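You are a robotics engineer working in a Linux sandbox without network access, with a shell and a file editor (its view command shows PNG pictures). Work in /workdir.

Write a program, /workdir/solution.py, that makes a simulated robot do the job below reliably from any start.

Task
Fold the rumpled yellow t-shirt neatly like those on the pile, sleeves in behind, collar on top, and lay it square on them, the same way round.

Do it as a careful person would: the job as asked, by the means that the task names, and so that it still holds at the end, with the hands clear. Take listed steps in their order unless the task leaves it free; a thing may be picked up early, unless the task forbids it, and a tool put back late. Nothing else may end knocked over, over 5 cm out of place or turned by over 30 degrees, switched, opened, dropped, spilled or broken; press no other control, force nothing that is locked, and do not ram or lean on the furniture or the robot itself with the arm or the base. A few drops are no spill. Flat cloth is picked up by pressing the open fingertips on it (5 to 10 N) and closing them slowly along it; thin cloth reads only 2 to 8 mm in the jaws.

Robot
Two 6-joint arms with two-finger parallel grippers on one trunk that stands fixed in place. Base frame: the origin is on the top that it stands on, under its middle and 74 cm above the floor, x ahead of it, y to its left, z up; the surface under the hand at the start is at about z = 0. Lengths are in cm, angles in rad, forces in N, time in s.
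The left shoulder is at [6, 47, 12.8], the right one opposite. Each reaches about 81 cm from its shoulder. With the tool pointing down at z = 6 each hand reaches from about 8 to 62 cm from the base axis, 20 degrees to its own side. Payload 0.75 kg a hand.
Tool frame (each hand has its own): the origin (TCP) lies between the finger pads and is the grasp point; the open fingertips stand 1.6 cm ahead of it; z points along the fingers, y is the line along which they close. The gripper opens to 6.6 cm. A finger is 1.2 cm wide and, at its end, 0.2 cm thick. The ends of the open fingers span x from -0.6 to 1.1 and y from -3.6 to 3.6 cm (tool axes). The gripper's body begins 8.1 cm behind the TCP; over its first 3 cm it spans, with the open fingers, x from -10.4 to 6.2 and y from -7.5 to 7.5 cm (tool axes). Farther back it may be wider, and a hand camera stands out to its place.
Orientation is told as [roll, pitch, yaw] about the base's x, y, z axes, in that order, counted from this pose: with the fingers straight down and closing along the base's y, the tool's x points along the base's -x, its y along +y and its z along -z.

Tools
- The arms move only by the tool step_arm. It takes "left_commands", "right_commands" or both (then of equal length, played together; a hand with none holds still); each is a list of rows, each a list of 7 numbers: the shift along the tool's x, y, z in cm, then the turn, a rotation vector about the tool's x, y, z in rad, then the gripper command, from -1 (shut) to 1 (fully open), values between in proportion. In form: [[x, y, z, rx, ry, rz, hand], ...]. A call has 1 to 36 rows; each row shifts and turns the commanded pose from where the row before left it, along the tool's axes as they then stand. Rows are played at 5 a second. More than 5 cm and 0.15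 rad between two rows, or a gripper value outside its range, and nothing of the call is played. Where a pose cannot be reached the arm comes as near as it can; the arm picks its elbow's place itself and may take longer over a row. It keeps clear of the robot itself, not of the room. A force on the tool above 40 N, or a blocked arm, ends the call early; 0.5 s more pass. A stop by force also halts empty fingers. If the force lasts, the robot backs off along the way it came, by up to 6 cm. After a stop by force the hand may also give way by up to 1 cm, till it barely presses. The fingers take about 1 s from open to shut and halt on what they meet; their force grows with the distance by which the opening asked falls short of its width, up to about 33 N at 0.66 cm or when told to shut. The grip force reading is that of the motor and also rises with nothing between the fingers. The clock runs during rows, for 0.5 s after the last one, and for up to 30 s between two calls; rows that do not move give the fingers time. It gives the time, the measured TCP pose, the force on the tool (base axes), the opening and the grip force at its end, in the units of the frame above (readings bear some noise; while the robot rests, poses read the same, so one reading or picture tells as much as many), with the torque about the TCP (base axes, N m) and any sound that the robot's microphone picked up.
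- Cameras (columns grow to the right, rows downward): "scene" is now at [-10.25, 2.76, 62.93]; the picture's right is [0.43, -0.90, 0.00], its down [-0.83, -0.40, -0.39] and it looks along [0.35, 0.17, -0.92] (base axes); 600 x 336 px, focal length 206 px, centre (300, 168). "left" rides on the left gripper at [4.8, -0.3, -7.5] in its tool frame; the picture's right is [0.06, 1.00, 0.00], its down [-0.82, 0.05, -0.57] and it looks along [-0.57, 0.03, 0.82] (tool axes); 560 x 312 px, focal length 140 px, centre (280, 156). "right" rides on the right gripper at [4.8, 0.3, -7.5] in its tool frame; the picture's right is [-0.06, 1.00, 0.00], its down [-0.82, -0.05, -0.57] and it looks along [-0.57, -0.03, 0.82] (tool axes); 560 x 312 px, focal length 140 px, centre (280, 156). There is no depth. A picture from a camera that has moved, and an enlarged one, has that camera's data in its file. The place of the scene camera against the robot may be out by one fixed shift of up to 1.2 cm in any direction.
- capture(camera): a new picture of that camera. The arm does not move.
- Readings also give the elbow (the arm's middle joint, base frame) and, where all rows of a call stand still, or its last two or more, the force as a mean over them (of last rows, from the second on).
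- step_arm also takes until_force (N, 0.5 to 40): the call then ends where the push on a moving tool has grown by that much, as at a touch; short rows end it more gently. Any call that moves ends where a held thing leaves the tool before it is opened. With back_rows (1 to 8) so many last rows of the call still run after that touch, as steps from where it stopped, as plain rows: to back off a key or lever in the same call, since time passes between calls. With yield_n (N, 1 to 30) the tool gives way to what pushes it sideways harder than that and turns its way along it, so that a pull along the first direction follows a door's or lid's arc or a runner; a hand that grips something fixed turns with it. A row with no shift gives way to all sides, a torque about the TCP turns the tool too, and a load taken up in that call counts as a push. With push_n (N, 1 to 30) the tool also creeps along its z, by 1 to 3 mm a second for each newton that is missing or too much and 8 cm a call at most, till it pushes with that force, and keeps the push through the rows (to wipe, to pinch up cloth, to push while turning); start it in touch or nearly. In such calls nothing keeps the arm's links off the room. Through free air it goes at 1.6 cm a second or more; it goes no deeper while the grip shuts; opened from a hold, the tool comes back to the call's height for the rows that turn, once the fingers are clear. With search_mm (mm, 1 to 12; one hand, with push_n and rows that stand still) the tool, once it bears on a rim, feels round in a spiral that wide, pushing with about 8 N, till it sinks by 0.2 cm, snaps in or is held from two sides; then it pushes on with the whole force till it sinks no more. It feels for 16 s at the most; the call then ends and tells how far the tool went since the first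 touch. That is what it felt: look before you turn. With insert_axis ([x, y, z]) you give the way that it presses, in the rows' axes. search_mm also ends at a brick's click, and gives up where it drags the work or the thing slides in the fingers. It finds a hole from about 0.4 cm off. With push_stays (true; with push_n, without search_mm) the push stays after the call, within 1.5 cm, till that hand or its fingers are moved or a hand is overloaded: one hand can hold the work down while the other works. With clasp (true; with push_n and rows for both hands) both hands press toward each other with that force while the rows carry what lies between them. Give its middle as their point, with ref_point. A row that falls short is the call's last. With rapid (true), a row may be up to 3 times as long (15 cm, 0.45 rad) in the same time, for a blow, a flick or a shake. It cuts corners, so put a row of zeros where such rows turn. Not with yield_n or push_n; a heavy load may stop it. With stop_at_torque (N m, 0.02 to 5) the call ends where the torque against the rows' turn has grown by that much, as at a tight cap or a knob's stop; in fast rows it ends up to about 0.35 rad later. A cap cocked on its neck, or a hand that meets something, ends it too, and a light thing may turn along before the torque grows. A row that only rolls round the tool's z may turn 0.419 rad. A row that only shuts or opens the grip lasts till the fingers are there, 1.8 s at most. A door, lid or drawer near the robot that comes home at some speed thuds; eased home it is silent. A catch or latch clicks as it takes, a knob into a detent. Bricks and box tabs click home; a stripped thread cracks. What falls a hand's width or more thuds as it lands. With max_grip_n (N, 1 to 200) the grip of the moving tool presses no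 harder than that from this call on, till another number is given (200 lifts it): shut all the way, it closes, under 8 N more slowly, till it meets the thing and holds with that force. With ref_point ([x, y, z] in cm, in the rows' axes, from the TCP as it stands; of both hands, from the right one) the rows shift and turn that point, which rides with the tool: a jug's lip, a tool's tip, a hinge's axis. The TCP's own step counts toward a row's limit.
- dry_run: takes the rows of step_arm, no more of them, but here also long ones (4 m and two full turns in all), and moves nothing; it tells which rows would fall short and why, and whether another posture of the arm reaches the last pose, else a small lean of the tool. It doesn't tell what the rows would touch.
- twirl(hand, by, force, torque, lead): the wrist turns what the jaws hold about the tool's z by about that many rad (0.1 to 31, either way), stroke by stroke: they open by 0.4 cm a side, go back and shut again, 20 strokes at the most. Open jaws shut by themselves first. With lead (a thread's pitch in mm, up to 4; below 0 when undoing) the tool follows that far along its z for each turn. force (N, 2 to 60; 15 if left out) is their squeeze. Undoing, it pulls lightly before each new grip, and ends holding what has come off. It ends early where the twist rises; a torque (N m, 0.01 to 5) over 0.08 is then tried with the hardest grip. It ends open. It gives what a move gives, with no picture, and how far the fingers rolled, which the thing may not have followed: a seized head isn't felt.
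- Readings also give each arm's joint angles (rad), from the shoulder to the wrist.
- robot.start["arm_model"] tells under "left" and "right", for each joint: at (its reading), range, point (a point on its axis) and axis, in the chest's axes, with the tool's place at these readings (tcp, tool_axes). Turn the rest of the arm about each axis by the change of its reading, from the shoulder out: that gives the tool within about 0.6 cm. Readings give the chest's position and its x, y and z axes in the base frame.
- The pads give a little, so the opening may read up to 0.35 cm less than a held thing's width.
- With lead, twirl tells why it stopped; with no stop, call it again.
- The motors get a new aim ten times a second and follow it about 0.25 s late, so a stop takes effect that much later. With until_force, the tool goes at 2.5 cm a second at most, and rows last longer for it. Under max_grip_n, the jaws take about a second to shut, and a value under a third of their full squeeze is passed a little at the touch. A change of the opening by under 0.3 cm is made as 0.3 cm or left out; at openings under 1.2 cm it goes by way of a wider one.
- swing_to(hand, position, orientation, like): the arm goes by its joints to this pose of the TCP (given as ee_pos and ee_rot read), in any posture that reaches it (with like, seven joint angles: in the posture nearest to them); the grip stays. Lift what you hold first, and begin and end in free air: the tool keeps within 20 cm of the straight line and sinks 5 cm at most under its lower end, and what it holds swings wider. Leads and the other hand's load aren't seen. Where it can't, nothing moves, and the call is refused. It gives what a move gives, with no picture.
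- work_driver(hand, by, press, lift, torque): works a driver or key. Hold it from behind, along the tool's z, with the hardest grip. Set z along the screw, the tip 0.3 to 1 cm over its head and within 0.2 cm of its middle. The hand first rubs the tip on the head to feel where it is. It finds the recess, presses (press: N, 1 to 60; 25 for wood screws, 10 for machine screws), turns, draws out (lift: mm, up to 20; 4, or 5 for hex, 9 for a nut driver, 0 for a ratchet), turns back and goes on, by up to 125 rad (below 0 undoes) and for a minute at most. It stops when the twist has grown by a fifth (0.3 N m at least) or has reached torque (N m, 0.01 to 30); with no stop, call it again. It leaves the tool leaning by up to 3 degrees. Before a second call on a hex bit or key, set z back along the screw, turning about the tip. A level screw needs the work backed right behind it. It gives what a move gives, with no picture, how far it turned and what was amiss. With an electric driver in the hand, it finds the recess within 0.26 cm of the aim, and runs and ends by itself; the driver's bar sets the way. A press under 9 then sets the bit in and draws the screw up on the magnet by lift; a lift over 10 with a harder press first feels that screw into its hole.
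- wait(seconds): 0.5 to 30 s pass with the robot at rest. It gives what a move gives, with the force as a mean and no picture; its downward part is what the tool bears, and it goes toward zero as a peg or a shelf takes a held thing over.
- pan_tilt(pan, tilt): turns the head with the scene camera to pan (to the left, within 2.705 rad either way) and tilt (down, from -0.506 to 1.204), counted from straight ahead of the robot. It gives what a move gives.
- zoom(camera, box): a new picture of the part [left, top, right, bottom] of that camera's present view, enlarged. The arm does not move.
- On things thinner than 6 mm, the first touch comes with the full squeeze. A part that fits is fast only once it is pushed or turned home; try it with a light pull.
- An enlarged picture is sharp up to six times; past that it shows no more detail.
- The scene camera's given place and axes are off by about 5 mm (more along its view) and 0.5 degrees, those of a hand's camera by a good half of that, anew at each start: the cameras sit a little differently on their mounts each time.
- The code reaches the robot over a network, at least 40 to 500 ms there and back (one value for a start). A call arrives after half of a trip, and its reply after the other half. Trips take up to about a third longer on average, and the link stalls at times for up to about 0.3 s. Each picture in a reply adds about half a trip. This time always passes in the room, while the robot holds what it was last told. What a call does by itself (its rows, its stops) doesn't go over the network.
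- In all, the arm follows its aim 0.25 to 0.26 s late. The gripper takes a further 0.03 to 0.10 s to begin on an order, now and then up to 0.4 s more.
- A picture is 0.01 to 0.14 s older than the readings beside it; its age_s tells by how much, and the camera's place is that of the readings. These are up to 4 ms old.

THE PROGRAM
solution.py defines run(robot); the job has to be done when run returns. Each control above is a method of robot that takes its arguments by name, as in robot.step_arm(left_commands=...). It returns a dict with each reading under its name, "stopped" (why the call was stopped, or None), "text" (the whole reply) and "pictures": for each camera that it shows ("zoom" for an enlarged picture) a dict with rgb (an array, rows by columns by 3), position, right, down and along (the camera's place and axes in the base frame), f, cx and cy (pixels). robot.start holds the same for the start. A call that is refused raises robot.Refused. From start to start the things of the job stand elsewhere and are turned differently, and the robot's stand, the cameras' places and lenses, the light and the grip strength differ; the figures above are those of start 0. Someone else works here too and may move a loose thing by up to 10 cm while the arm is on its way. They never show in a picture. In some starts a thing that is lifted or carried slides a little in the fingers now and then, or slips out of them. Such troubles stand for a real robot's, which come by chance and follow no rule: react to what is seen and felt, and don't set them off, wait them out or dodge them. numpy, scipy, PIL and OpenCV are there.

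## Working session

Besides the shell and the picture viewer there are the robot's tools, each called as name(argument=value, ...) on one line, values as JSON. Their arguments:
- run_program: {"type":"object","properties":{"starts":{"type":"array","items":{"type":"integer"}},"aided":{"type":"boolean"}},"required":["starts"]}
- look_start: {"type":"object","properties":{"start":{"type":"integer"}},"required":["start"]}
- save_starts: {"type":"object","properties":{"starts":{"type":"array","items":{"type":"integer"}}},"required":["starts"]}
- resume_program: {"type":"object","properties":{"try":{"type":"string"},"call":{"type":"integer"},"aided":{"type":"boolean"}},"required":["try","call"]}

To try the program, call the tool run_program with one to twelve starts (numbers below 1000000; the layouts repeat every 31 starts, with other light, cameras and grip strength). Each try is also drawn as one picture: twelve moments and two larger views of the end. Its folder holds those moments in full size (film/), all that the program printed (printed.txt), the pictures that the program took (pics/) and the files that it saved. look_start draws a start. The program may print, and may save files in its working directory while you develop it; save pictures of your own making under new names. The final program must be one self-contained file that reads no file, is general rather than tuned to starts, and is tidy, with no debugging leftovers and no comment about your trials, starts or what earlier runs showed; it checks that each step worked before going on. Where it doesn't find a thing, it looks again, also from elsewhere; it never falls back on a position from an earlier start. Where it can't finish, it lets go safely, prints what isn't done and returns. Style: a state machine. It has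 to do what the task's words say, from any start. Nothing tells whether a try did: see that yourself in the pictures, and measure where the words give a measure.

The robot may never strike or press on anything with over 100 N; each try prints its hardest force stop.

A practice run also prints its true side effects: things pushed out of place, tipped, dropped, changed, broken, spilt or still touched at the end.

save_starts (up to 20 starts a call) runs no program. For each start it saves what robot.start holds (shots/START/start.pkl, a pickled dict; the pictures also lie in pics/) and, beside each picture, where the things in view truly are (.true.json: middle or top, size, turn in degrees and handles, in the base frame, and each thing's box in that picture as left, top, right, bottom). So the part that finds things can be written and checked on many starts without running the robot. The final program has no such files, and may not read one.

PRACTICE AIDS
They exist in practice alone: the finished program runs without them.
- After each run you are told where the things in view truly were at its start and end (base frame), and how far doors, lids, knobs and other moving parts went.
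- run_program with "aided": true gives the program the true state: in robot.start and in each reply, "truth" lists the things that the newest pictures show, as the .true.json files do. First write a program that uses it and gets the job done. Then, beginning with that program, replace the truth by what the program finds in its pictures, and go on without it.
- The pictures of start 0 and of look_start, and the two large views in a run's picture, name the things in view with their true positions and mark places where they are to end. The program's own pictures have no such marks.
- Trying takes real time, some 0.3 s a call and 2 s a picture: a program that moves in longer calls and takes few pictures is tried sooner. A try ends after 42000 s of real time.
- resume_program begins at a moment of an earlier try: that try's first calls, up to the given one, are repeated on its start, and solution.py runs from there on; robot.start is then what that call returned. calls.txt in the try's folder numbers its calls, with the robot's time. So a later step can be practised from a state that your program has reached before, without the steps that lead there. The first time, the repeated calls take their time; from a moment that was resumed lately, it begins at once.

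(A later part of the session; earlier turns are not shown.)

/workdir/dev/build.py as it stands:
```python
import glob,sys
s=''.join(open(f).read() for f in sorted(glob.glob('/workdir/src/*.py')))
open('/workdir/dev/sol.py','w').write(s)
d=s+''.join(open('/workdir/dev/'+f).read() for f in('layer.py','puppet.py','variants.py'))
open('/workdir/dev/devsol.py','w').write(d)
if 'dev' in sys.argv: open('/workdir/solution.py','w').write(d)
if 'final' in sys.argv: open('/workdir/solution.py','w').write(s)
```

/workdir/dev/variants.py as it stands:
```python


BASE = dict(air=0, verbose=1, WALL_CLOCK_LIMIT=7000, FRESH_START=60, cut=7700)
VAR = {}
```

```bash
cd /workdir && cat src/i_job.py
```

```text
# ---------------------------------------------------------------- the job

class State(enum.Enum):
    CALIBRATE = "calibrate"
    ASSESS = "assess"
    SHAKE_OUT = "shake_out"
    LAY_BY_SHOULDERS = "lay_by_shoulders"
    LAY_BY_HEM = "lay_by_hem"
    FOLD_SIDES = "fold_sides"
    FOLD_IN_HALF = "fold_in_half"
    SHIFT_PACKET = "shift_packet"
    LAY_ON_PILE = "lay_on_pile"
    CHECK_PILE = "check_pile"
    TAKE_OFF_PILE = "take_off_pile"
    RECOVER = "recover"
    DONE = "done"
    GIVE_UP = "give_up"


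class Landing(typing.NamedTuple):
    """A way onto the pile; a shorter run and an aim off the pile's middle spare reach."""

    cost: float
    run: float
    miss: float


def passes(faults, allowance):
    """Whether all faults, each a multiple of its tolerance, are within the allowance; else it tells the worst."""
    worst = max(faults, key=faults.get)
    if faults[worst] > allowance:
        print(f"        not neat enough: {worst}, {faults[worst]:.1f} times the tolerance")
    return faults[worst] <= allowance


class Job:
    """The state machine: each state is a method that returns the next one."""

    TIME_LIMIT, WALL_CLOCK_LIMIT, FRESH_START, GRACE = 1800.0, 35000.0, 280.0, 80.0
    WORST_PLAN, WORST_TRANSFER = 80.0, 150.0
    MOST_SETBACKS, MOST_TRAILS, MOST_LAYS, MOST_REFOLDS, MOST_SHIFTS, MOST_MISSES = 20, 3, 4, 2, 2, 4
    HEAD_POSES = ((Eyes.PAN, Eyes.TILT), (0.6, 1.15), (-0.6, 1.15), (0.0, 0.85))
    THICKNESS = {State.FOLD_SIDES: 0.8, State.FOLD_IN_HALF: 1.4}
    SPREAD_OUT, FOLDED = (State.LAY_BY_SHOULDERS, State.LAY_BY_HEM), (State.FOLD_SIDES, State.FOLD_IN_HALF)
    FINISHING = (State.FOLD_IN_HALF, State.SHIFT_PACKET, State.LAY_ON_PILE)
    INSTEAD = {State.FOLD_SIDES: State.LAY_BY_SHOULDERS, State.FOLD_IN_HALF: State.FOLD_SIDES,
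               State.SHIFT_PACKET: State.LAY_ON_PILE, State.SHAKE_OUT: State.RECOVER}
    SHORTEST_DIAGONAL, SHORTEST_TRAIL = 39.5, 34.0
    FOLD_OPENING, STRETCH = 4.4, 1.1
    RELEASE, SWEEP = 1.5, 3.0
    HALF_OPENING, HALF_INSET, HALF_SURPLUS = 5.0, 2.0, 0.9
    SCOOP_DEPTHS, SPREAD, DROOP = (5.1, 5.6, 6.0), 0.8, 0.65
    LANDINGS = (Landing(0, 1.0, 0.0), Landing(5, 0.9, 0.0), Landing(10, 0.8, 0.0), Landing(16, 0.8, 0.8), Landing(26, 0.7, 1.0))
    RELEASE_HEIGHT, TOP_HEIGHT, TOP_PRINT = Pile.HEIGHT + 1.5, Pile.HEIGHT + 2.6, np.array([0.0, -2.9])

    def __init__(self, robot):
        self.robot, self.began = robot, time.monotonic()
        self.arms = Arms(robot)
        self.hands = Hands(self.arms)
        self.eyes = Eyes(robot)
        self.survey = self.sight = None
        self.collar = self.hem = self.trunk = self.laid_in = self.diagonal = None
        self.face_up, self.sides_to_fold = False, {}
        self.last_move, self.failed = None, []
        self.shakes = self.lays = self.refolds = self.packets = self.shifts = self.misses = self.take_offs = self.setbacks = 0

    def run(self, state=State.CALIBRATE):
        while state not in (State.DONE, State.GIVE_UP):
            if state is not State.ASSESS:
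                print(f"{self.arms.reading['time']:4.0f} s  {state.value}")
            try:
                following = getattr(self, state.value)()
                if state not in (State.ASSESS, State.RECOVER):
                    self.failed = []
            except (Setback, self.robot.Refused) as setback:
                print(f"        setback: {setback}")
                following = self._after(setback, state)
            state = following
        getattr(self, state.value)()

    def _after(self, setback, state):
        """A shirt that lies out of the hands' reach is laid elsewhere; after other setbacks they are freed first."""
        self.setbacks += 1
        self.failed.append(state)
        if self.setbacks > self.MOST_SETBACKS or self.failed.count(State.ASSESS) > 2:
            return State.GIVE_UP
        if not isinstance(setback, OutOfReach) or any(map(self.arms.holds_cloth, SIDES)) or state is State.TAKE_OFF_PILE:
            return State.RECOVER
        return self._instead(state)

    def _instead(self, state):
        """What to try where a move cannot be made."""
        if state is State.FOLD_SIDES and self.last_move in self.FOLDED:
            return State.SHAKE_OUT
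        return self.INSTEAD.get(state, State.SHAKE_OUT)

    # ---- looking

    def calibrate(self):
        """Finds how the scene camera sits by looking at the shut fingertips."""
        eyes, sightings = self.eyes, []
        eyes.turn_head()
        self.hands.go(Hands.REST, dict.fromkeys(SIDES, 0.0))
        backdrop = eyes.capture()
        for x, y, tilt in ((18, 28, 0.6), (45, 25, 0.1)):
            self.hands.go({side: outward(side, (x, y * SIGN[side], 11), tilt) for side in SIDES})
            for side in SIDES:
                tip, axes = self.arms.pose(side)
                picture = eyes.enlarge(tip, 7)
                pixel = fingertip_pixel(View(picture), backdrop, tip, axes)
                if pixel is not None:
                    sightings.append((picture, tip, pixel))
        if len(sightings) > 1:
            eyes.correction = camera_correction(sightings)[0]
        eyes.calibrated = True
        return State.ASSESS

    def look(self, height):
        """Finds the pile, the table and the shirt, turning the head elsewhere for what does not show."""
        eyes = self.eyes
        self.hands.park()
        self.sight = None
        for index, head in enumerate(self.HEAD_POSES):
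            if index:
                eyes.turn_head(*head)
            eyes.capture()
            eyes.find_pile()
            if eyes.pile is not None:
                if self.survey is None or eyes.pile.shift_from(self.survey.pile) > 2:
                    eyes.table = Table(eyes.overview)
                    self.survey = Survey(eyes)
                self.sight = eyes.find_shirt(height)
            if self.sight is not None:
                break
        if index:
            eyes.turn_head()
            eyes.capture()
        if eyes.pile is None:
            raise Setback("the pile is nowhere to be seen")

    def assess(self):
        """Looks at how the shirt lies and chooses the next move."""
        self.look(self.THICKNESS.get(self.last_move, CLOTH_HEIGHT))
        if self.sight is None:
            raise Setback("the shirt is nowhere to be seen")
        state = self._judge_packet() if self.last_move is State.FOLD_IN_HALF else None
        if state is None and self.last_move in self.FOLDED:
            state = self._judge_strip()
        state = state or self._judge_spread()
        if state is not State.SHAKE_OUT and self.failed.count(state) > 1 + (state in self.FINISHING):
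            state = self._instead(state)
        return state if self._time_left() + self.GRACE * (state in self.FINISHING) > 0 else State.GIVE_UP

    def _time_left(self):
        """For how many more seconds of its own clock the robot may work, at its pace so far."""
        now = self.arms.reading["time"]
        return min(self.TIME_LIMIT, now * self.WALL_CLOCK_LIMIT / (time.monotonic() - self.began)) - now

    def _late(self):
        """Whether there is no time left to begin afresh."""
        return self._time_left() < self.FRESH_START

    def _judge_spread(self):
        """The next move for a shirt that is not folded: folding, if one of its sides lies straight, else spreading."""
        sight, hems = self.sight, likely_hems(self.sight.silhouette)
        found = (sight.collar_above_print(10), sight.front_collar(), sight.neck_opposite(hems))
        self.collar = next(filter(self._fits_last_move, found), None)
        self.face_up = self.collar is not None
        if self.face_up and sight.print_middle is not None:
            self.sides_to_fold = self._straight_sides()
            if self.sides_to_fold:
                return State.FOLD_SIDES
        elif not self.face_up and sight.silhouette.area > 750:
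            self.collar = self._find_collar()
            self.face_up = self.collar is not None and sight.area_of(sight.print, self.collar, (0, -14), (8, 9)) > 2
        self.hem = self._find_hem(hems)
        if self.lays >= self.MOST_LAYS or self.last_move in self.FOLDED or (self.collar is None and self.hem is None):
            return State.SHAKE_OUT
        return State.LAY_BY_HEM if self.collar is None or self.hem is not None and self._hem_is_next() else State.LAY_BY_SHOULDERS

    def _hem_is_next(self):
        """Whether to go on by the hem where both ends of the shirt show."""
        handicap = self.survey.handicap_of_hem()
        if self.last_move is State.SHAKE_OUT:
            in_fold = self.laid_in.local(self.collar.origin)[1] > -7
            return self.diagonal.shows_hem or in_fold and handicap < 15
        return handicap < (15 if self.last_move is State.LAY_BY_SHOULDERS else -15)

    def _fits_last_move(self, collar):
        """Whether there is a collar that points the way in which the shirt has just been spread out."""
        return collar is not None and (self.last_move not in self.SPREAD_OUT or abs(wrapped(collar.angle - self.laid_in.angle)) < 0.8)

    def _expected(self, point):
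        """Where the last move may have left a point of the shirt; what passed for a cuff may have been a corner of the hem."""
        if self.last_move is State.SHAKE_OUT:
            return [self.laid_in.world(self.diagonal.place(point) * (way, 1)) for way in (1, -1)[:2 - self.diagonal.shows_hem]]
        return [self.laid_in.world(point)] if self.last_move in self.SPREAD_OUT else []

    def _straight_sides(self):
        """The sides along which the shirt lies smooth and at its full length, each with its fault and its trunk."""
        sight, found = self.sight, {}
        for way in (1, -1):
            trunk = sight.trunk(self.collar, way)
            side, hem = trunk.sides[way], trunk.hem
            fault = max((LENGTH - trunk.length) / 3.2, side.roughness / 0.8, abs(side.slope) / 0.2, hem.roughness / 0.8,
                        abs(hem.slope) / 0.2, abs(trunk.frame.local(sight.print_middle)[0]) / 1.7, sight.wrinkles(trunk) / 25,
                        (sight.silhouette.distance(trunk.frame.world([(-10.5, -4), (10.5, -4)])).max() + 2.5) / 2.0)
            if side.seen and hem.seen and fault < 1 + 0.3 * (max(self.lays - 1, 0) + len(self.failed)):
                found[way] = fault, trunk
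        return found

    def _find_collar(self):
        """The collar by its outline alone; a poorer likeness will do where the last move should have left it."""
        for error, collar in self.sight.collars():
            expected = any(np.linalg.norm(collar.origin - spot) < 8 for spot in self._expected((0, 0)))
            if error < (0.42 if expected and self._fits_last_move(collar) else 0.26):
                return collar
        return None

    def _find_hem(self, hems):
        """The frame and width of the likeliest hem, or None; a poorer one will do where the last move should have left it."""
        spots, trust = self._expected((0, -LENGTH)), 5
        if self.last_move is State.SHAKE_OUT and self.diagonal.shows_hem:
            trust = 12
        elif self.last_move is State.SHAKE_OUT:
            spots.append(self.laid_in.world((0, -LENGTH - LEFT_CUFF[1] + 2)))
        hems = [(doubt - trust * any(np.linalg.norm(frame.origin - spot) < 9 for spot in spots), frame, width)
                for doubt, frame, width in hems]
        doubt, *hem = min(hems, key=cost_of, default=[math.inf])
        return hem if doubt < 3.5 else None

    def _folded_trunk(self):
        """Finds the trunk of a shirt that lies about as it was folded; tells whether it did."""
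        neck = self.sight.neck(self.laid_in.angle)
        if neck is not None:
            self.trunk = self.sight.trunk(neck)
            self.collar, self.face_up = self.trunk.frame, True
        return neck is not None

    def _off_centre(self):
        """How far the collar and the print lie from midway between the creases."""
        trunk = self.trunk
        return abs(trunk.reach(1, -5) - trunk.reach(-1, -5) - trunk.frame.local(self.sight.print_middle)[0]) / 2

    def _judge_strip(self):
        """The next move for a shirt whose sides have been folded, or None if it has to be spread out again."""
        if not self._folded_trunk() or not passes({"length": (LENGTH - self.trunk.length) / 4.2, "hem": self.trunk.hem.roughness / 1.5}, 1):
            return None
        trunk = self.trunk
        creases = {way: max(abs(trunk.reach(way, -5) - CREASE) / 2.1, abs(trunk.reach(way, -40) - HEM_CREASE) / 3.0,
                            trunk.sides[way].bulge / 1.7) for way in (1, -1)}
        self.sides_to_fold = {way: (fault, trunk) for way, fault in creases.items() if fault < 1}
        faults = {"right crease": creases[1], "left crease": creases[-1],
                  "width at the collar": abs(trunk.width(-5) - 18.4) / 1.8,
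                  "width at the hem": abs(trunk.width(-40) - 16.9) / 2.7, "slant of the hem": abs(trunk.hem.slope) / 0.17,
                  "collar off centre": self._off_centre() / 1.4, "wrinkles": self.sight.wrinkles(trunk) / 45}
        if passes(faults, 1 + 0.2 * self.refolds + 0.5 * self._late()):
            return State.FOLD_IN_HALF
        return State.FOLD_SIDES if self.sides_to_fold and self.refolds < self.MOST_REFOLDS else None

    def _judge_packet(self):
        """The next move if the shirt lies folded in half and fit for the pile, else None."""
        if not self._folded_trunk():
            return None
        trunk = self.trunk
        faults = {"length": abs(trunk.top + trunk.length - Pile.LENGTH) / 2.6, "slant of the fold": abs(trunk.hem.slope) / 0.15,
                  "width at the collar": abs(trunk.width(-4) - 19.2) / 2.3,
                  "width at the fold": abs(trunk.width(-18) - 18.7) / 2.8,
                  "sticking out": max(side.bulge for side in trunk.sides.values()) / 1.7,
                  "collar off centre": self._off_centre() / 1.8, "warp": self.sight.fit_print(trunk.frame.angle)[1] / 0.27}
        begun = bool(self.shifts or self.misses)
        if self.misses >= self.MOST_MISSES or not passes(faults, 1 + 0.1 * (self.packets - 1) + 0.2 * begun + self._late()):
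            return None
        stay, = self.survey.packet(trunk.frame, self._inside_creases(GRIP_FROM_FOLD - trunk.length, 0), np.zeros((1, 2)))
        cramped = min(map(cost_of, self._shifts().values())) < stay
        return State.SHIFT_PACKET if cramped and self.shifts < self.MOST_SHIFTS * (1 + (stay > 15)) else State.LAY_ON_PILE

    # ---- spreading the shirt out

    def _cheapest(self, options, kind=Plan, worst=WORST_PLAN):
        """The plan, and what goes with it, of the least awkward option: a cost, the arguments of a plan and more."""
        total, best = math.inf, None
        for cost, arguments, *more in sorted(options, key=cost_of):
            if cost < total:
                plan = kind(self.eyes.pile, *arguments)
                if cost + plan.cost < total and plan.cost < worst:
< truncated lines 289-378 >
....local(silhouette.nearest_edge(collar.world(seam)))
            spot = NECK_SPOT * (way, 1) if outside > 3.3 else edge + 1.8 * inwards
            pinches.append(Pinch(collar.world(spot), collar.angle - QUARTER + heading(inwards), strictness=2))
        half_span = min(np.linalg.norm(pinches[0].point - pinches[1].point) / 2 + 0.9, SHOULDER_SPOT[0])
        return self._lay_sheet(State.LAY_BY_SHOULDERS, pinches, self.face_up, half_span)

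    def lay_by_hem(self):
        """Hangs the shirt from the corners of its hem and lays it down face up."""
        frame, width = self.hem
        face_up = self.sight.area_of(self.sight.print, frame, (0, LENGTH - PRINT_DEPTH), (9, 9)) > 10
        if self.last_move is State.SHAKE_OUT and self.diagonal.shows_hem:
            face_up = self.diagonal.face_up((0, -LENGTH))
        pinches = [Pinch(frame.world((way * (width / 2 - 2.3), 1.7)), frame.angle, strictness=3) for way in (1, -1)]
        return self._lay_sheet(State.LAY_BY_HEM, pinches, face_up, min(width / 2 - 0.8, CORNER_SPOT[0]))

    def _lay_sheet(self, move, pinches, face_up, half_span):
        """Lifts the shirt by two pinches, the first on its right as it lies, and draws it out over the table."""
        spot, way = (SHOULDER_SPOT, 1) if move is State.LAY_BY_SHOULDERS else (CORNER_SPOT, -1)
        options = []
        for hand in SIDES:
            starts = dict(zip((hand, OTHER[hand]), pinches if face_up else pinches[::-1]))
            points = {side: pinch.point for side, pinch in starts.items()}
            cost, frame = self.survey.sheet(spot, hand)
            cost += pair_cost({side: point[:2] for side, point in points.items()})
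            ends = {side: frame.world(end) for side, end in across((half_span, spot[1]), hand).items()}
            options.append((cost, (starts, hang_and_lay(points, ends, way * frame.v, SHEET_SLOPE), 0.7), frame))
        plan, frame = self._cheapest(options)
        self.hands.pinch(plan.starts, *((3.2,) if move is State.LAY_BY_SHOULDERS else (4.0, SIDES)))
        self.last_move, self.laid_in, self.lays, self.refolds = move, frame, self.lays + 1, 0
        self.hands.carry(plan.legs[0], 4.0, rest=3)
        self.hands.carry(plan.legs[1], 3.5)
        if face_up:
            self.hands.set_down(dict.fromkeys(SIDES, 0.3))
            self.hands.spread_and_let_go(SIDES, 3.5)
        else:
            self.hands.let_go(SIDES, 3.2)
        return State.ASSESS

    # ---- folding

    def fold_sides(self):
        """Hangs the shirt from the crease of one side and lays it down to and fro, so that both sides come to lie under it."""
        options = []
        for (way, top_hand), (cost, frame) in self.survey.strips.items():
            if way not in self.sides_to_fold:
                continue
            fault, trunk = self.sides_to_fold[way]
            hands, offsets = (top_hand, OTHER[top_hand]), np.array(FAN_PINCHES)
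            if trunk.open_side:
                offsets[1] -= np.clip(HALF_WIDTH - trunk.reach(way, -40), 0, 2)
            else:
                offsets = np.minimum(offsets, trunk.reach(way, np.array([-5, -40])) - 1.2)
            spots = trunk.crease_ends(way, *offsets)
            top, hem = map(fan_way, offsets, FAN_CREASES)
            span = max(np.linalg.norm(spots[0] - spots[1]), 35.5) + self.STRETCH
            levels = np.sqrt(span ** 2 - ((top - hem) ** 2).sum(-1)) * [[0], [-1]] + TOP_PINCH + self.STRETCH / 2
            lay = {side: at_height(frame.world(np.stack([way * profile[:, 0], level], -1)), profile[:, 1])
                   for side, profile, level in zip(hands, (top, hem), levels)}
            pinches = {side: Pinch(trunk.frame.world(spot), trunk.frame.angle + QUARTER, strictness=8) for side, spot in zip(hands, spots)}
            points = {side: pinch.point for side, pinch in pinches.items()}
            legs = [hang_points(points, {side: lay[side][0] for side in SIDES})]
            legs += [{side: lay[side][part] for side in SIDES} for part in (slice(1, len(FAN_SLOPE)), slice(len(FAN_SLOPE), None))]
            cost += 6 * fault ** 2 + pair_cost({side: point[:2] for side, point in points.items()})
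            options.append((cost, (pinches, legs, 3.0), way, frame, hands[1]))
        plan, way, frame, hem_hand = self._cheapest(options)
        self.hands.pinch(plan.starts, self.FOLD_OPENING, [hem_hand])
        self.refolds += self.last_move in self.FOLDED
        self.last_move, self.laid_in = State.FOLD_SIDES, frame
        self.hands.carry(plan.legs[0], 3.5, rest=3)
        self.hands.lay(plan.legs[1], 3.0)
        self.hands.lay(plan.legs[2], 2.5)
        self.hands.let_go(SIDES, self.RELEASE, self.SWEEP * way * frame.u)
        return State.ASSESS

    def _inside_creases(self, level, inset):
        """Spots so far inside the two creases at this level, shared out between the hands as the pile needs it."""
        return {side: self.trunk.edge_at(way, level) - (way * inset, 0) for side, way in self.survey.edge_of.items()}

    def _abreast(self, frame, half_span, profile):
        """The ways on which the hands, to either side of a frame's middle line, follow a profile to its origin."""
        return {side: lay_points(frame.world((way * half_span, 0)), frame.v, profile) for side, way in self.survey.edge_of.items()}

    def fold_in_half(self):
        """Lifts the strip's middle and draws it over the hem, so that the hem's half rolls under the collar's."""
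        level = min(-self.trunk.length / 2 - self.HALF_SURPLUS, HALF_LEVEL + 0.3)
        frame, spots = self.trunk.frame, self._inside_creases(level, self.HALF_INSET)
        ends = {side: frame.world(spot + (0.3 * np.sign(spot[0]), -HALF_FOLD_TRAVEL)) for side, spot in spots.items()}
        legs = [{side: lay_points(ends[side], -frame.v, profile) for side in SIDES} for profile in (HALF_FOLD_RISE, HALF_FOLD_SLOPE)]
        pinches = {side: Pinch(frame.world(spot), frame.angle, 0.5, 12) for side, spot in spots.items()}
        plan, = self._cheapest([(0, (pinches, legs, 4.0))])
        self.hands.pinch(plan.starts, self.HALF_OPENING, SIDES)
        self.last_move, self.laid_in = State.FOLD_IN_HALF, frame
        self.packets, self.shifts, self.misses = self.packets + 1, 0, 0
        self.hands.carry(plan.legs[0], 2.5)
        self.hands.lay(plan.legs[1], 2.8, exact=2)
        self.hands.let_go(SIDES, self.RELEASE + 0.7, -self.SWEEP * frame.v)
        return State.ASSESS

    def _shifts(self):
        """For each hand, the best shift by which it could draw the folded shirt towards its own side: (cost, shift)."""
        trunk, best = self.trunk, {}
        creases, middles = (self._inside_creases(level, 0) for level in (GRIP_FROM_FOLD - trunk.length, -trunk.length / 2))
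        for side, way in self.survey.edge_of.items():
            shifts = np.array([(way * pull, slant * pull) for pull in range(3, 15) for slant in np.linspace(-0.8, 0.8, 9)])
            costs = 1.5 + 0.1 * np.linalg.norm(shifts, axis=1) + self.survey.packet(trunk.frame, creases, shifts)
            costs += np.max([self.survey.shifted(trunk.frame, share * shifts).room_to_scoop(middles[side]) for share in (0, 0.5, 1)], 0)
            best[side] = costs.min(), shifts[costs.argmin()]
        return best

    def _edge_grips(self, level):
        """Where the hands are to pin the folded shirt as they scoop up its creases at this level; after a miss they bite deeper."""
        frame, depth = self.trunk.frame, self.SCOOP_DEPTHS[min(self.misses, len(self.SCOOP_DEPTHS) - 1)]
        return {side: Pinch(frame.world(spot), heading(-self.survey.edge_of[side] * frame.u), 0.8)
                for side, spot in self._inside_creases(level, depth).items()}

    def shift_packet(self):
        """Draws the folded shirt by one crease to where both hands have room beside it."""
        frame, grips, options = self.trunk.frame, self._edge_grips(-self.trunk.length / 2), []
        for side, (cost, shift) in self._shifts().items():
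            start = grips[side].point
            end = start + at_height(frame.world(shift) - frame.origin, 0.0)
            drag = np.array([start + 1.5 * UP, end + 1.5 * UP, end + 0.5 * UP])
            options.append((cost, ({side: grips[side]}, [{side: drag}], self.survey.edge_of), side))
        plan, side = self._cheapest(options, EdgePlan)
        self.shifts += 1
        if self.hands.scoop(side, *plan.starts[side]):
            start, axes = plan.starts[side]
            self.hands.carry({side: [(self.arms.aim[side][0] + point - start, axes) for point, _ in plan.legs[0][side]]}, 2.0)
        else:
            self.misses += 1
        self.hands.slide_out([side])
        return State.ASSESS

    def _onto_pile(self, starts, hang):
        """The options for a plan from these points onto the pile, with so much of the folded shirt hanging ahead of the hands."""
        pile, half_span = self.eyes.pile.frame, np.linalg.norm(starts["left"] - starts["right"]) / 2
        far = max(SHOULDER.values(), key=lambda shoulder: np.linalg.norm(shoulder[:2] - pile.origin))
        for landing in self.LANDINGS:
            aim = pile.moved((landing.miss * np.sign(pile.local(far)[0]), (GRIP_FROM_FOLD - hang) / 2))
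            lay = self._abreast(aim, half_span, PACKET_SLOPE * (landing.run, hang / PACKET_HANG) + (0, self.RELEASE_HEIGHT))
            legs = [lift_points(starts, {side: way[0] for side, way in lay.items()}, 4), {side: way[1:] for side, way in lay.items()}]
            yield landing.cost, legs, self.DROOP * landing.run

    def _plan_transfer(self, hang):
        """The plan for scooping the folded shirt up so far from its collar's end and taking it onto the pile."""
        frame, grips = self.trunk.frame, self._edge_grips(self.trunk.top - hang)
        left, right = (frame.local(grips[side].point) for side in SIDES)
        heights = np.linspace(4, hang + self.RELEASE_HEIGHT - 1.3, 3)
        rise = self._abreast(frame.moved((left + right) / 2), abs(left[0] - right[0]) / 2 + self.SPREAD,
                             np.stack([-0.012 * heights ** 2, heights], -1))
        options = [(cost, (grips, [rise, *legs], self.survey.edge_of, droop))
                   for cost, legs, droop in self._onto_pile({side: way[-1] for side, way in rise.items()}, hang)]
        return self._cheapest(options, EdgePlan, self.WORST_TRANSFER)[0]

    def lay_on_pile(self):
        """Lifts the folded shirt by its creases near the fold and lays it on the pile, collar first."""
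        hang = min(self.trunk.top + self.trunk.length - GRIP_FROM_FOLD, PACKET_HANG + 1.5)
        plan = self._plan_transfer(hang)
        for count, side in enumerate(SIDES, 1):
            if not self.hands.scoop(side, *plan.starts[side]):
                self.misses += 1
                self.hands.slide_out(SIDES[:count])
                return State.ASSESS
        self.last_move = State.LAY_ON_PILE
        self.hands.carry(plan.legs[0], 3.0, rest=2)
        planned_for, aims = self.eyes.pile, self.arms.aim
        self.eyes.capture()
        self.eyes.find_pile(0.35)
        if self.eyes.pile.shift_from(planned_for) > 2.0:
            options = [(cost, (aims, legs, self.survey.edge_of, droop, plan.seats))
                       for cost, legs, droop in self._onto_pile({side: aims[side][0] for side in SIDES}, hang)]
            plan, = self._cheapest(options, EdgePlan, self.WORST_TRANSFER)
        else:
            self.eyes.pile = planned_for
        self.hands.carry(plan.legs[-2], 2.6, rest=3)
        self.hands.land(plan.legs[-1], 2.6)
        self.hands.slide_out(SIDES)
        return State.CHECK_PILE

    def check_pile(self):
        """Looks whether the shirt lies smooth and square on the pile; if not, it is begun afresh while there is time."""
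        self.hands.park()
        self.eyes.capture()
        beside = self.eyes.find_shirt()
        if beside is not None and beside.silhouette.area > 200:
            return State.ASSESS
        self.sight = self.eyes.look_at_pile(self.TOP_HEIGHT)
        if self.sight is None:
            raise Setback("the pile does not show")
        if self.sight.print_middle is not None and passes(self._faults_on_pile(), 1 + 0.08 * self.take_offs):
            return State.DONE
        return State.GIVE_UP if self._late() else State.TAKE_OFF_PILE

    def _faults_on_pile(self):
        """How the top shirt differs from a neat one, as multiples of the tolerances."""
        sight, pile, frame = self.sight, self.eyes.pile, self.eyes.pile.frame
        mark, warp = sight.fit_print(frame.angle)
        upright, outline = Frame(mark.origin, frame.angle), frame.local(sight.silhouette.outline)
        likeness, neckline = sight.neckline_above(upright)
        middle, neckline = frame.local(mark.origin), frame.local(neckline)
        room = self.eyes.shadow(pile.corners(0.25, self.TOP_HEIGHT - 0.5), sight.silhouette.grid, self.TOP_HEIGHT)
        return {"warp": warp / 0.28, "wrinkles": sight.area_of(sight.ridges_across(frame), upright, (0, 2), (7, 6.5)) / 4.5,
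                "shift across": abs(middle[0]) / 2.6, "shift along": abs(middle[1] - self.TOP_PRINT[1]) / 1.7,
                "turn": abs(mark.angle - frame.angle) / 0.2, "overhang": room.distance(sight.silhouette.outline).max() / 2.2,
                "hidden collar": (0.04 - likeness) / 0.024, "collar off centre": abs(neckline[0]) / 3.1,
                "collar set back": (10 - outline[farthest(outline, 1, 1, middle[0])[0], 1]) / 2.8}

    # ---- ending

    def _free_hands(self):
        """Sets down what hangs from the hands, opens them and takes them to their rest."""
        arms = self.arms
        arms.resync()
        holding = [side for side in SIDES if arms.holds_cloth(side) and arms.place(side)[2] > 17]
        spot = self.survey.floor.middle if self.survey is not None else None
        keeper = min(holding, key=lambda side: reach_cost(side, spot), default=None)
        for side in sorted(SIDES, key=lambda side: side == keeper):
            if side == keeper:
                with contextlib.suppress(Setback):
                    self.hands.go({side: outward(side, at_height(spot, max(arms.place(side)[2], 30)), 0.5)})
                    arms.move({side: [(at_height(spot, 9), None)]})
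                arms.resync()
            self.hands.withdraw(side)

    def recover(self):
        self._free_hands()
        if self.last_move in (State.SHAKE_OUT, *self.SPREAD_OUT):
            self.last_move = None
        if not self.eyes.calibrated:
            return State.CALIBRATE
        return State.CHECK_PILE if self.last_move is State.LAY_ON_PILE else State.ASSESS

    def done(self):
        print("The shirt lies folded on the pile.")

    def give_up(self):
        try:
            self._free_hands()
        except (Setback, self.robot.Refused) as setback:
            print(f"The hands could not be cleared: {setback}")
        print("Not done: the shirt does not lie neatly folded on the pile.")


def run(robot):
    Job(robot).run()
```

```bash
cd /workdir && rm -f /tmp/fake_{11,12,14,15,16,17,21,24,26,27,29,3,4,7,8,9}.txt; cp -r src old/src036 && sed -i 's/WALL_CLOCK_LIMIT=7000, FRESH_START=60, cut=7700/WALL_CLOCK_LIMIT=5800, FRESH_START=60, cut=6600/' dev/variants.py && python dev/build.py dev && python -c "import ast;ast.parse(open('solution.py').read())" && tail -3 solution.py && cat dev/layer.py | head -150
```

```text
BASE = dict(air=0, verbose=1, WALL_CLOCK_LIMIT=5800, FRESH_START=60, cut=6600)
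VAR = {}


# ================================================================ development layer
import json, os, re, sys, time, traceback
np.set_printoptions(precision=1, suppress=True, linewidth=220)


class Spy:
    def __init__(S, r): S.r = r; S.began = time.time(); S.start = r.start; S.Refused = r.Refused; S.n = 0; S.t = r.start.get('time', 0); S.last = None; S.truth = None; S.times = open('times.txt', 'w')
    def __getattr__(S, k):
        f = getattr(S.r, k)
        def g(**a):
            if time.time() - S.began > BASE['cut']: raise TimeoutError('cut')
            t = time.time(); o = f(**a); S.n += 1; dt = time.time() - t
            S.times.write('%d %s %d %.1f %.0f\n' % (S.n, k, len(a.get('left_commands') or a.get('right_commands') or ()), o.get('time', S.t) - S.t, dt)); S.times.flush()
            if dt > 330: print('   SLOW', S.n, k, '%.1f s sim %.0f s real' % (o.get('time', S.t) - S.t, dt), flush=True)
            S.t = o.get('time', S.t)
            if k in ('capture', 'zoom') and o.get('truth'):
                S.truth = [t for t in o['truth'] if t.get('name') == 'yellow t-shirt']
                with open('truth.txt', 'a') as fh: fh.write('%d %s\n' % (S.n, json.dumps([t for t in o['truth'] if 't-shirt' in t.get('name', '')])))
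            if k in ('step_arm', 'swing_to'):
                S.last = o; extra = [l for l in o.get('text', '').split('\n') if not re.match(r'(time|left_|right_|chest|head|left joints|right joints)', l)]
                extra = [l for l in extra if 'so far' not in l]
                if extra: print('   TEXT', S.n, ' / '.join(extra)[:330], flush=True)
            return o
        return g


class Canvas:
    def __init__(S, view, frame, half=32, ppc=7, z=0.4):
        S.f = frame; S.half = half; S.ppc = ppc; t = (np.arange(2 * half * ppc) + .5) / ppc - half
        S.im = view.sample(view.rgb, at_height(S.f.world(np.stack(np.meshgrid(t, -t), -1)), z))[..., ::-1].copy()
    def px(S, p): l = S.f.local(p); return np.round(np.stack([l[..., 0] + S.half, S.half - l[..., 1]], -1) * S.ppc - .5).astype(np.int32)
    def dot(S, p, col, r=3):
        for q in np.atleast_2d(S.px(np.array(p))): cv2.circle(S.im, tuple(map(int, q)), r, col, -1)


class DevHands(Hands):
    def logged(S, f, poses, thick, *args):
        a = S.arms; j = S.job; S.L = {s: [] for s in poses}; flush = a.flush; t = j.robot.t
        def logged():
            flush()
            for s, (p, _) in poses.items():
                shut = a.opening[s] == 0
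                S.L[s].append('z%.1f F%.0f' % (a.place(s)[2], a.reading[s + '_ft_force'][2]) + (' e%s W%.2f' % ((a.place(s) - p)[:2], a.width(s)) if shut else ''))
        a.flush = logged
        try: return f(poses, *args)
        finally:
            a.flush = flush
            for s, (p, A) in poses.items():
                print('     press %s r=%.0f tilt=%.0f' % (s[0], np.linalg.norm((p - SHOULDER[s])[:2]), np.degrees(np.linalg.norm(lean_of(A)))), '>'.join(S.L[s]), '%.0fs' % (j.robot.t - t), flush=True)
                j.dots.append((a.place(s), (0, 0, 255)))
    def pinch(S, poses, opening, both=()): S.logged(super().pinch, poses, False, opening, both)
    def scoop(S, side, point, axes): return S.logged(lambda poses: Hands.scoop(S, side, point, axes), {side: (point, axes)}, True)
    def carry(S, leg, speed, rest=0):
        a = S.arms; j = S.job; late = j.last_move is State.LAY_ON_PILE and len(leg) == 2
        if j.V.get('verbose'):
            c = [max(float(pose_costs(s, *leg[s][k], j.eyes.pile, leg[OTHER[s]][k][0] if len(leg) == 2 else None)) for s in leg) for k in range(len(next(iter(leg.values()))))]
            if max(c) > 6: print('     costs', np.round(c))
        super().carry(leg, speed, rest)
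        if j.V.get('verbose') == 1: print('     carry', j.clock(), ' | '.join('%s %s lag%s w%.2f q%s' % (s[0], a.place(s), a.lag(s), a.width(s), np.array(a.reading[s + '_joint angles'])[[0, 1, 3, 4, 5, 6]]) for s in leg))
        if j.last_move is State.FOLD_SIDES and len(leg['left']) == 1 and not j.puppet and a.place('left')[2] > 5:
            q = (a.place('left') + a.place('right')) / 2; j.snap('fan', at_height(q, 5), 26); j.truth(j.laid_in, q)
        if late and not j.puppet:
            q = (a.place('left') + a.place('right')) / 2; j.snap('held', at_height(q, q[2] / 2 + 2), max(22, q[2] * .7))
            j.truth(j.laid_in if j.last_move is State.FOLD_IN_HALF else Frame(q[:2], heading(a.place('left') - a.place('right')) + QUARTER * j.survey.edge_of['left']), q)
    def lay(S, leg, speed, *more, **k):
        super().lay(leg, speed, *more, **k); a = S.arms; j = S.job
        print('     laid', j.clock(), ' | '.join('%s err%s w%.2f' % (s[0], a.place(s) - leg[s][-1][0], a.width(s)) for s in leg), flush=True); j.dots = [(a.place(s), (255, 0, 0)) for s in leg]


class Dev(Job):
    def __init__(S, robot, V, puppet=None):
        super().__init__(Spy(robot)); S.V = V; S.hands = DevHands(S.arms); S.hands.job = S; S.t0 = time.time(); S.k = 0; S.dots = []; S.puppet = puppet
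        for k, v in V.items():
            for o in (S, S.hands):
                if hasattr(o, k): setattr(o, k, v)
            if k in globals(): globals()[k] = np.array(v) if isinstance(v, list) else v
        find = S.eyes.find_pile
        def logged(*a):
            p = S.eyes.pile; e = find(*a); d = S.eyes.pile.shift_from(p) if p else 0
            if a or d > .5 or e > .3: print('   find_pile err %.2f shift %.1f' % (e, d))
            return e
        S.eyes.find_pile = logged
        for st in State: setattr(S, st.value, S.wrap(st, getattr(S, st.value)))
    def truth(S, F, hands=None):
        L = lambda p: '(%.1f %.1f %.1f)' % (*F.local(p), p[2])
        for t in S.robot.truth or []: print('       truth', '' if hands is None else 'hands' + L(hands), 'neck', L(t['neck']) if 'neck' in t else '', 'own', ' '.join(map(L, t.get('own_corners', []))), 'top', t.get('top_z'), 'open', t.get('lies_open'), '' if hands is not None else 'corners ' + ' '.join(map(L, t.get('corners', []))), flush=True)
    def clock(S): return '[%d] %.0fs/%.0f' % (S.robot.n, S.robot.t, time.time() - S.t0)
    def wrap(S, st, f):
        def g():
            if st is not State.ASSESS: print(S.clock(), st.name, flush=True)
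            try: r = f()
            except (Setback, S.robot.Refused):
                a = S.arms; print('   SETBACK', S.clock(), ' | '.join('%s %s w%.2f q%s' % (s[0], a.place(s), a.width(s), np.array(a.reading[s + '_joint angles'])[[0, 1, 3, 4, 5, 6]]) for s in SIDES), flush=True)
                if not S.puppet: S.snap('setback')
                raise
            if S.puppet: S.puppet.after(st, S)
            return r
        return g
    def save(S, tag, im): S.k += 1; cv2.imwrite(f'd{S.k:02d}_{tag}.png', im)
    def snap(S, tag, pt=None, m=20, hands=()):
        e = S.eyes
        if pt is None: S.save(tag, S.robot.capture(camera='scene')['pictures']['scene']['rgb'][:, 130:470, ::-1].copy())
        else: S.save(tag, e.enlarge(np.array([pt + m * UP * .7, pt - m * UP * .7]), m * .6)['rgb'][:, 132:468, ::-1].copy())
        for s in hands: S.save(tag + '_' + s, S.robot.capture(camera=s)['pictures'][s]['rgb'][:, 100:460, ::-1].copy())
    def calibrate(S):
        if S.puppet: S.eyes.turn_head(); S.hands.go(Hands.REST, dict.fromkeys(SIDES, 0.0)); S.eyes.calibrated = True; return State.ASSESS
        r = super().calibrate(); print('   cal', [round(float(x), 4) for x in S.eyes.correction]); return r
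    def _cheapest(S, options, kind=Plan, *more):
        t = time.process_time()
        try: best = super()._cheapest(options, kind, *more)
        except OutOfReach:
            print('   no plan', [(round(float(o[0]), 1), round(kind(S.eyes.pile, *o[1]).cost, 1)) for o in options]); raise
        S.plan = p = best[0]
        def tell(s, k):
            (q, R), (o, _) = ([p.starts[x], *(l[x][-1] for l in p.legs)][k] for x in (s, OTHER[s] if len(p.starts) == 2 else s))
            if kind is Plan or len(p.starts) == 1: return round(math.degrees(yaw_of(R))), round(math.degrees(np.linalg.norm(lean_of(R))))
            e = S.survey.edge_of[s]; sw, seat = p.seats[s]; B = turn(-heading(o - q) * UP) @ R @ seat.T; a = Rotation.from_matrix(B).as_euler('XZY', degrees=True)
            return '%.0f/%.0f/%.0f' % (-a[2] + 32, -e * a[0], -e * a[1]) if k else 'sw%.0f/%.0f' % (math.degrees(wrapped(heading(seat[:, 1]), math.pi)), math.degrees(math.asin(abs(seat[2, 0]) / .848)))
        print('   plan', [round(float(o[0]), 1) for o in options], round(p.cost, 1), *(['droop %.2f' % p.droop] if kind is EdgePlan else []), [(x.world((0, -21)).round().tolist(), round(math.degrees(x.angle))) if isinstance(x, Frame) else x for x in best[1:]],
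              {s[0]: [tell(s, k) for k in range(len(p.legs) + 1)] for s in p.starts}, '%.1fs' % (time.process_time() - t), flush=True)
        if S.puppet: S.puppet.planned(S, best)
        return best
    def _judge_packet(S):
        r = super()._judge_packet(); t = S.trunk
        if S.V.get('reject') and S.packets == 1: print('   forced reset, was', r); return None
        if t is not None and t.length < 30: print('   packet', r, 'stay %.1f' % S.survey.packet(t.frame, S._inside_creases(GRIP_FROM_FOLD - t.length, 0), np.zeros((1, 2)))[0], {s: (round(float(c), 1), d) for s, (c, d) in S._shifts().items()})
        return r
    def _draw_trail(S, c, cuff):
        r = super()._draw_trail(c, cuff)
        if S.puppet: S.puppet.trail(*r, cuff)
        return r
    def _far_end(S, trail):
        p = super()._far_end(trail); print('   far end', [round(float(np.linalg.norm(S.arms.place(s) - p.point) + 4), 1) for s in SIDES if S.arms.holds_cloth(s)], S.clock()); S.truth(trail); return p
    def _straight_sides(S):
        r = super()._straight_sides(); s = S.sight
        for w in (1, -1):
            t = s.trunk(S.collar, w); e = t.sides[w]
            print('     side %d: %s len %.1f side(r %.2f s %.2f%s) hem(r %.2f s %.2f%s) print %.1f wr %.0f shoulder %.1f' % (w, '%.2f' % r[w][0] if w in r else 'no', t.length, e.roughness, e.slope, '' if e.seen else ' unseen', t.hem.roughness, t.hem.slope, '' if t.hem.seen else ' unseen', t.frame.local(s.print_middle)[0], s.wrinkles(t), s.silhouette.distance(t.frame.world((w * 10.5, -4)))))
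        return r
    def assess(S):
        S.trunk = None; first = S.survey is None; r = super().assess(); s = S.sight; t = S.trunk
        if first: print('   pile', S.eyes.pile.frame.origin, '%.0f' % math.degrees(S.eyes.pile.frame.angle), 'strips', {f'{k[0]}{k[1][0]}': (round(c, 1), F.world((0, -21)).round().tolist(), round(math.degrees(F.angle))) for k, (c, F) in S.survey.strips.items()})
        o = '%s look area %.0f print %.0f' % (S.clock(), s.silhouette.area, len(s.print) / 36)
        if not t: o += ' collar %.2f %s hems %s' % (likely_collars(s.silhouette)[0][0], 'none' if S.collar is None else 'up' if S.face_up else 'down', [round(h[0], 1) for h in likely_hems(s.silhouette)[:2]])
        if t: o += ' | len %.1f top %.1f hem(r %.2f s %.2f) ' % (t.length, t.top, t.hem.roughness, t.hem.slope) + ' '.join('side%d(%.1f..%.1f r %.2f b %.1f%s)' % (w, t.reach(w, -5), t.reach(w, 3 - t.length), e.roughness, e.bulge, '' if e.seen else ' unseen') for w, e in t.sides.items()) + ' print %s wr %.0f' % (t.frame.local(s.print_middle), s.wrinkles(t))
        print(o, flush=True)
        if t or S.collar: S.truth(t.frame if t else S.collar)
        if t:
```

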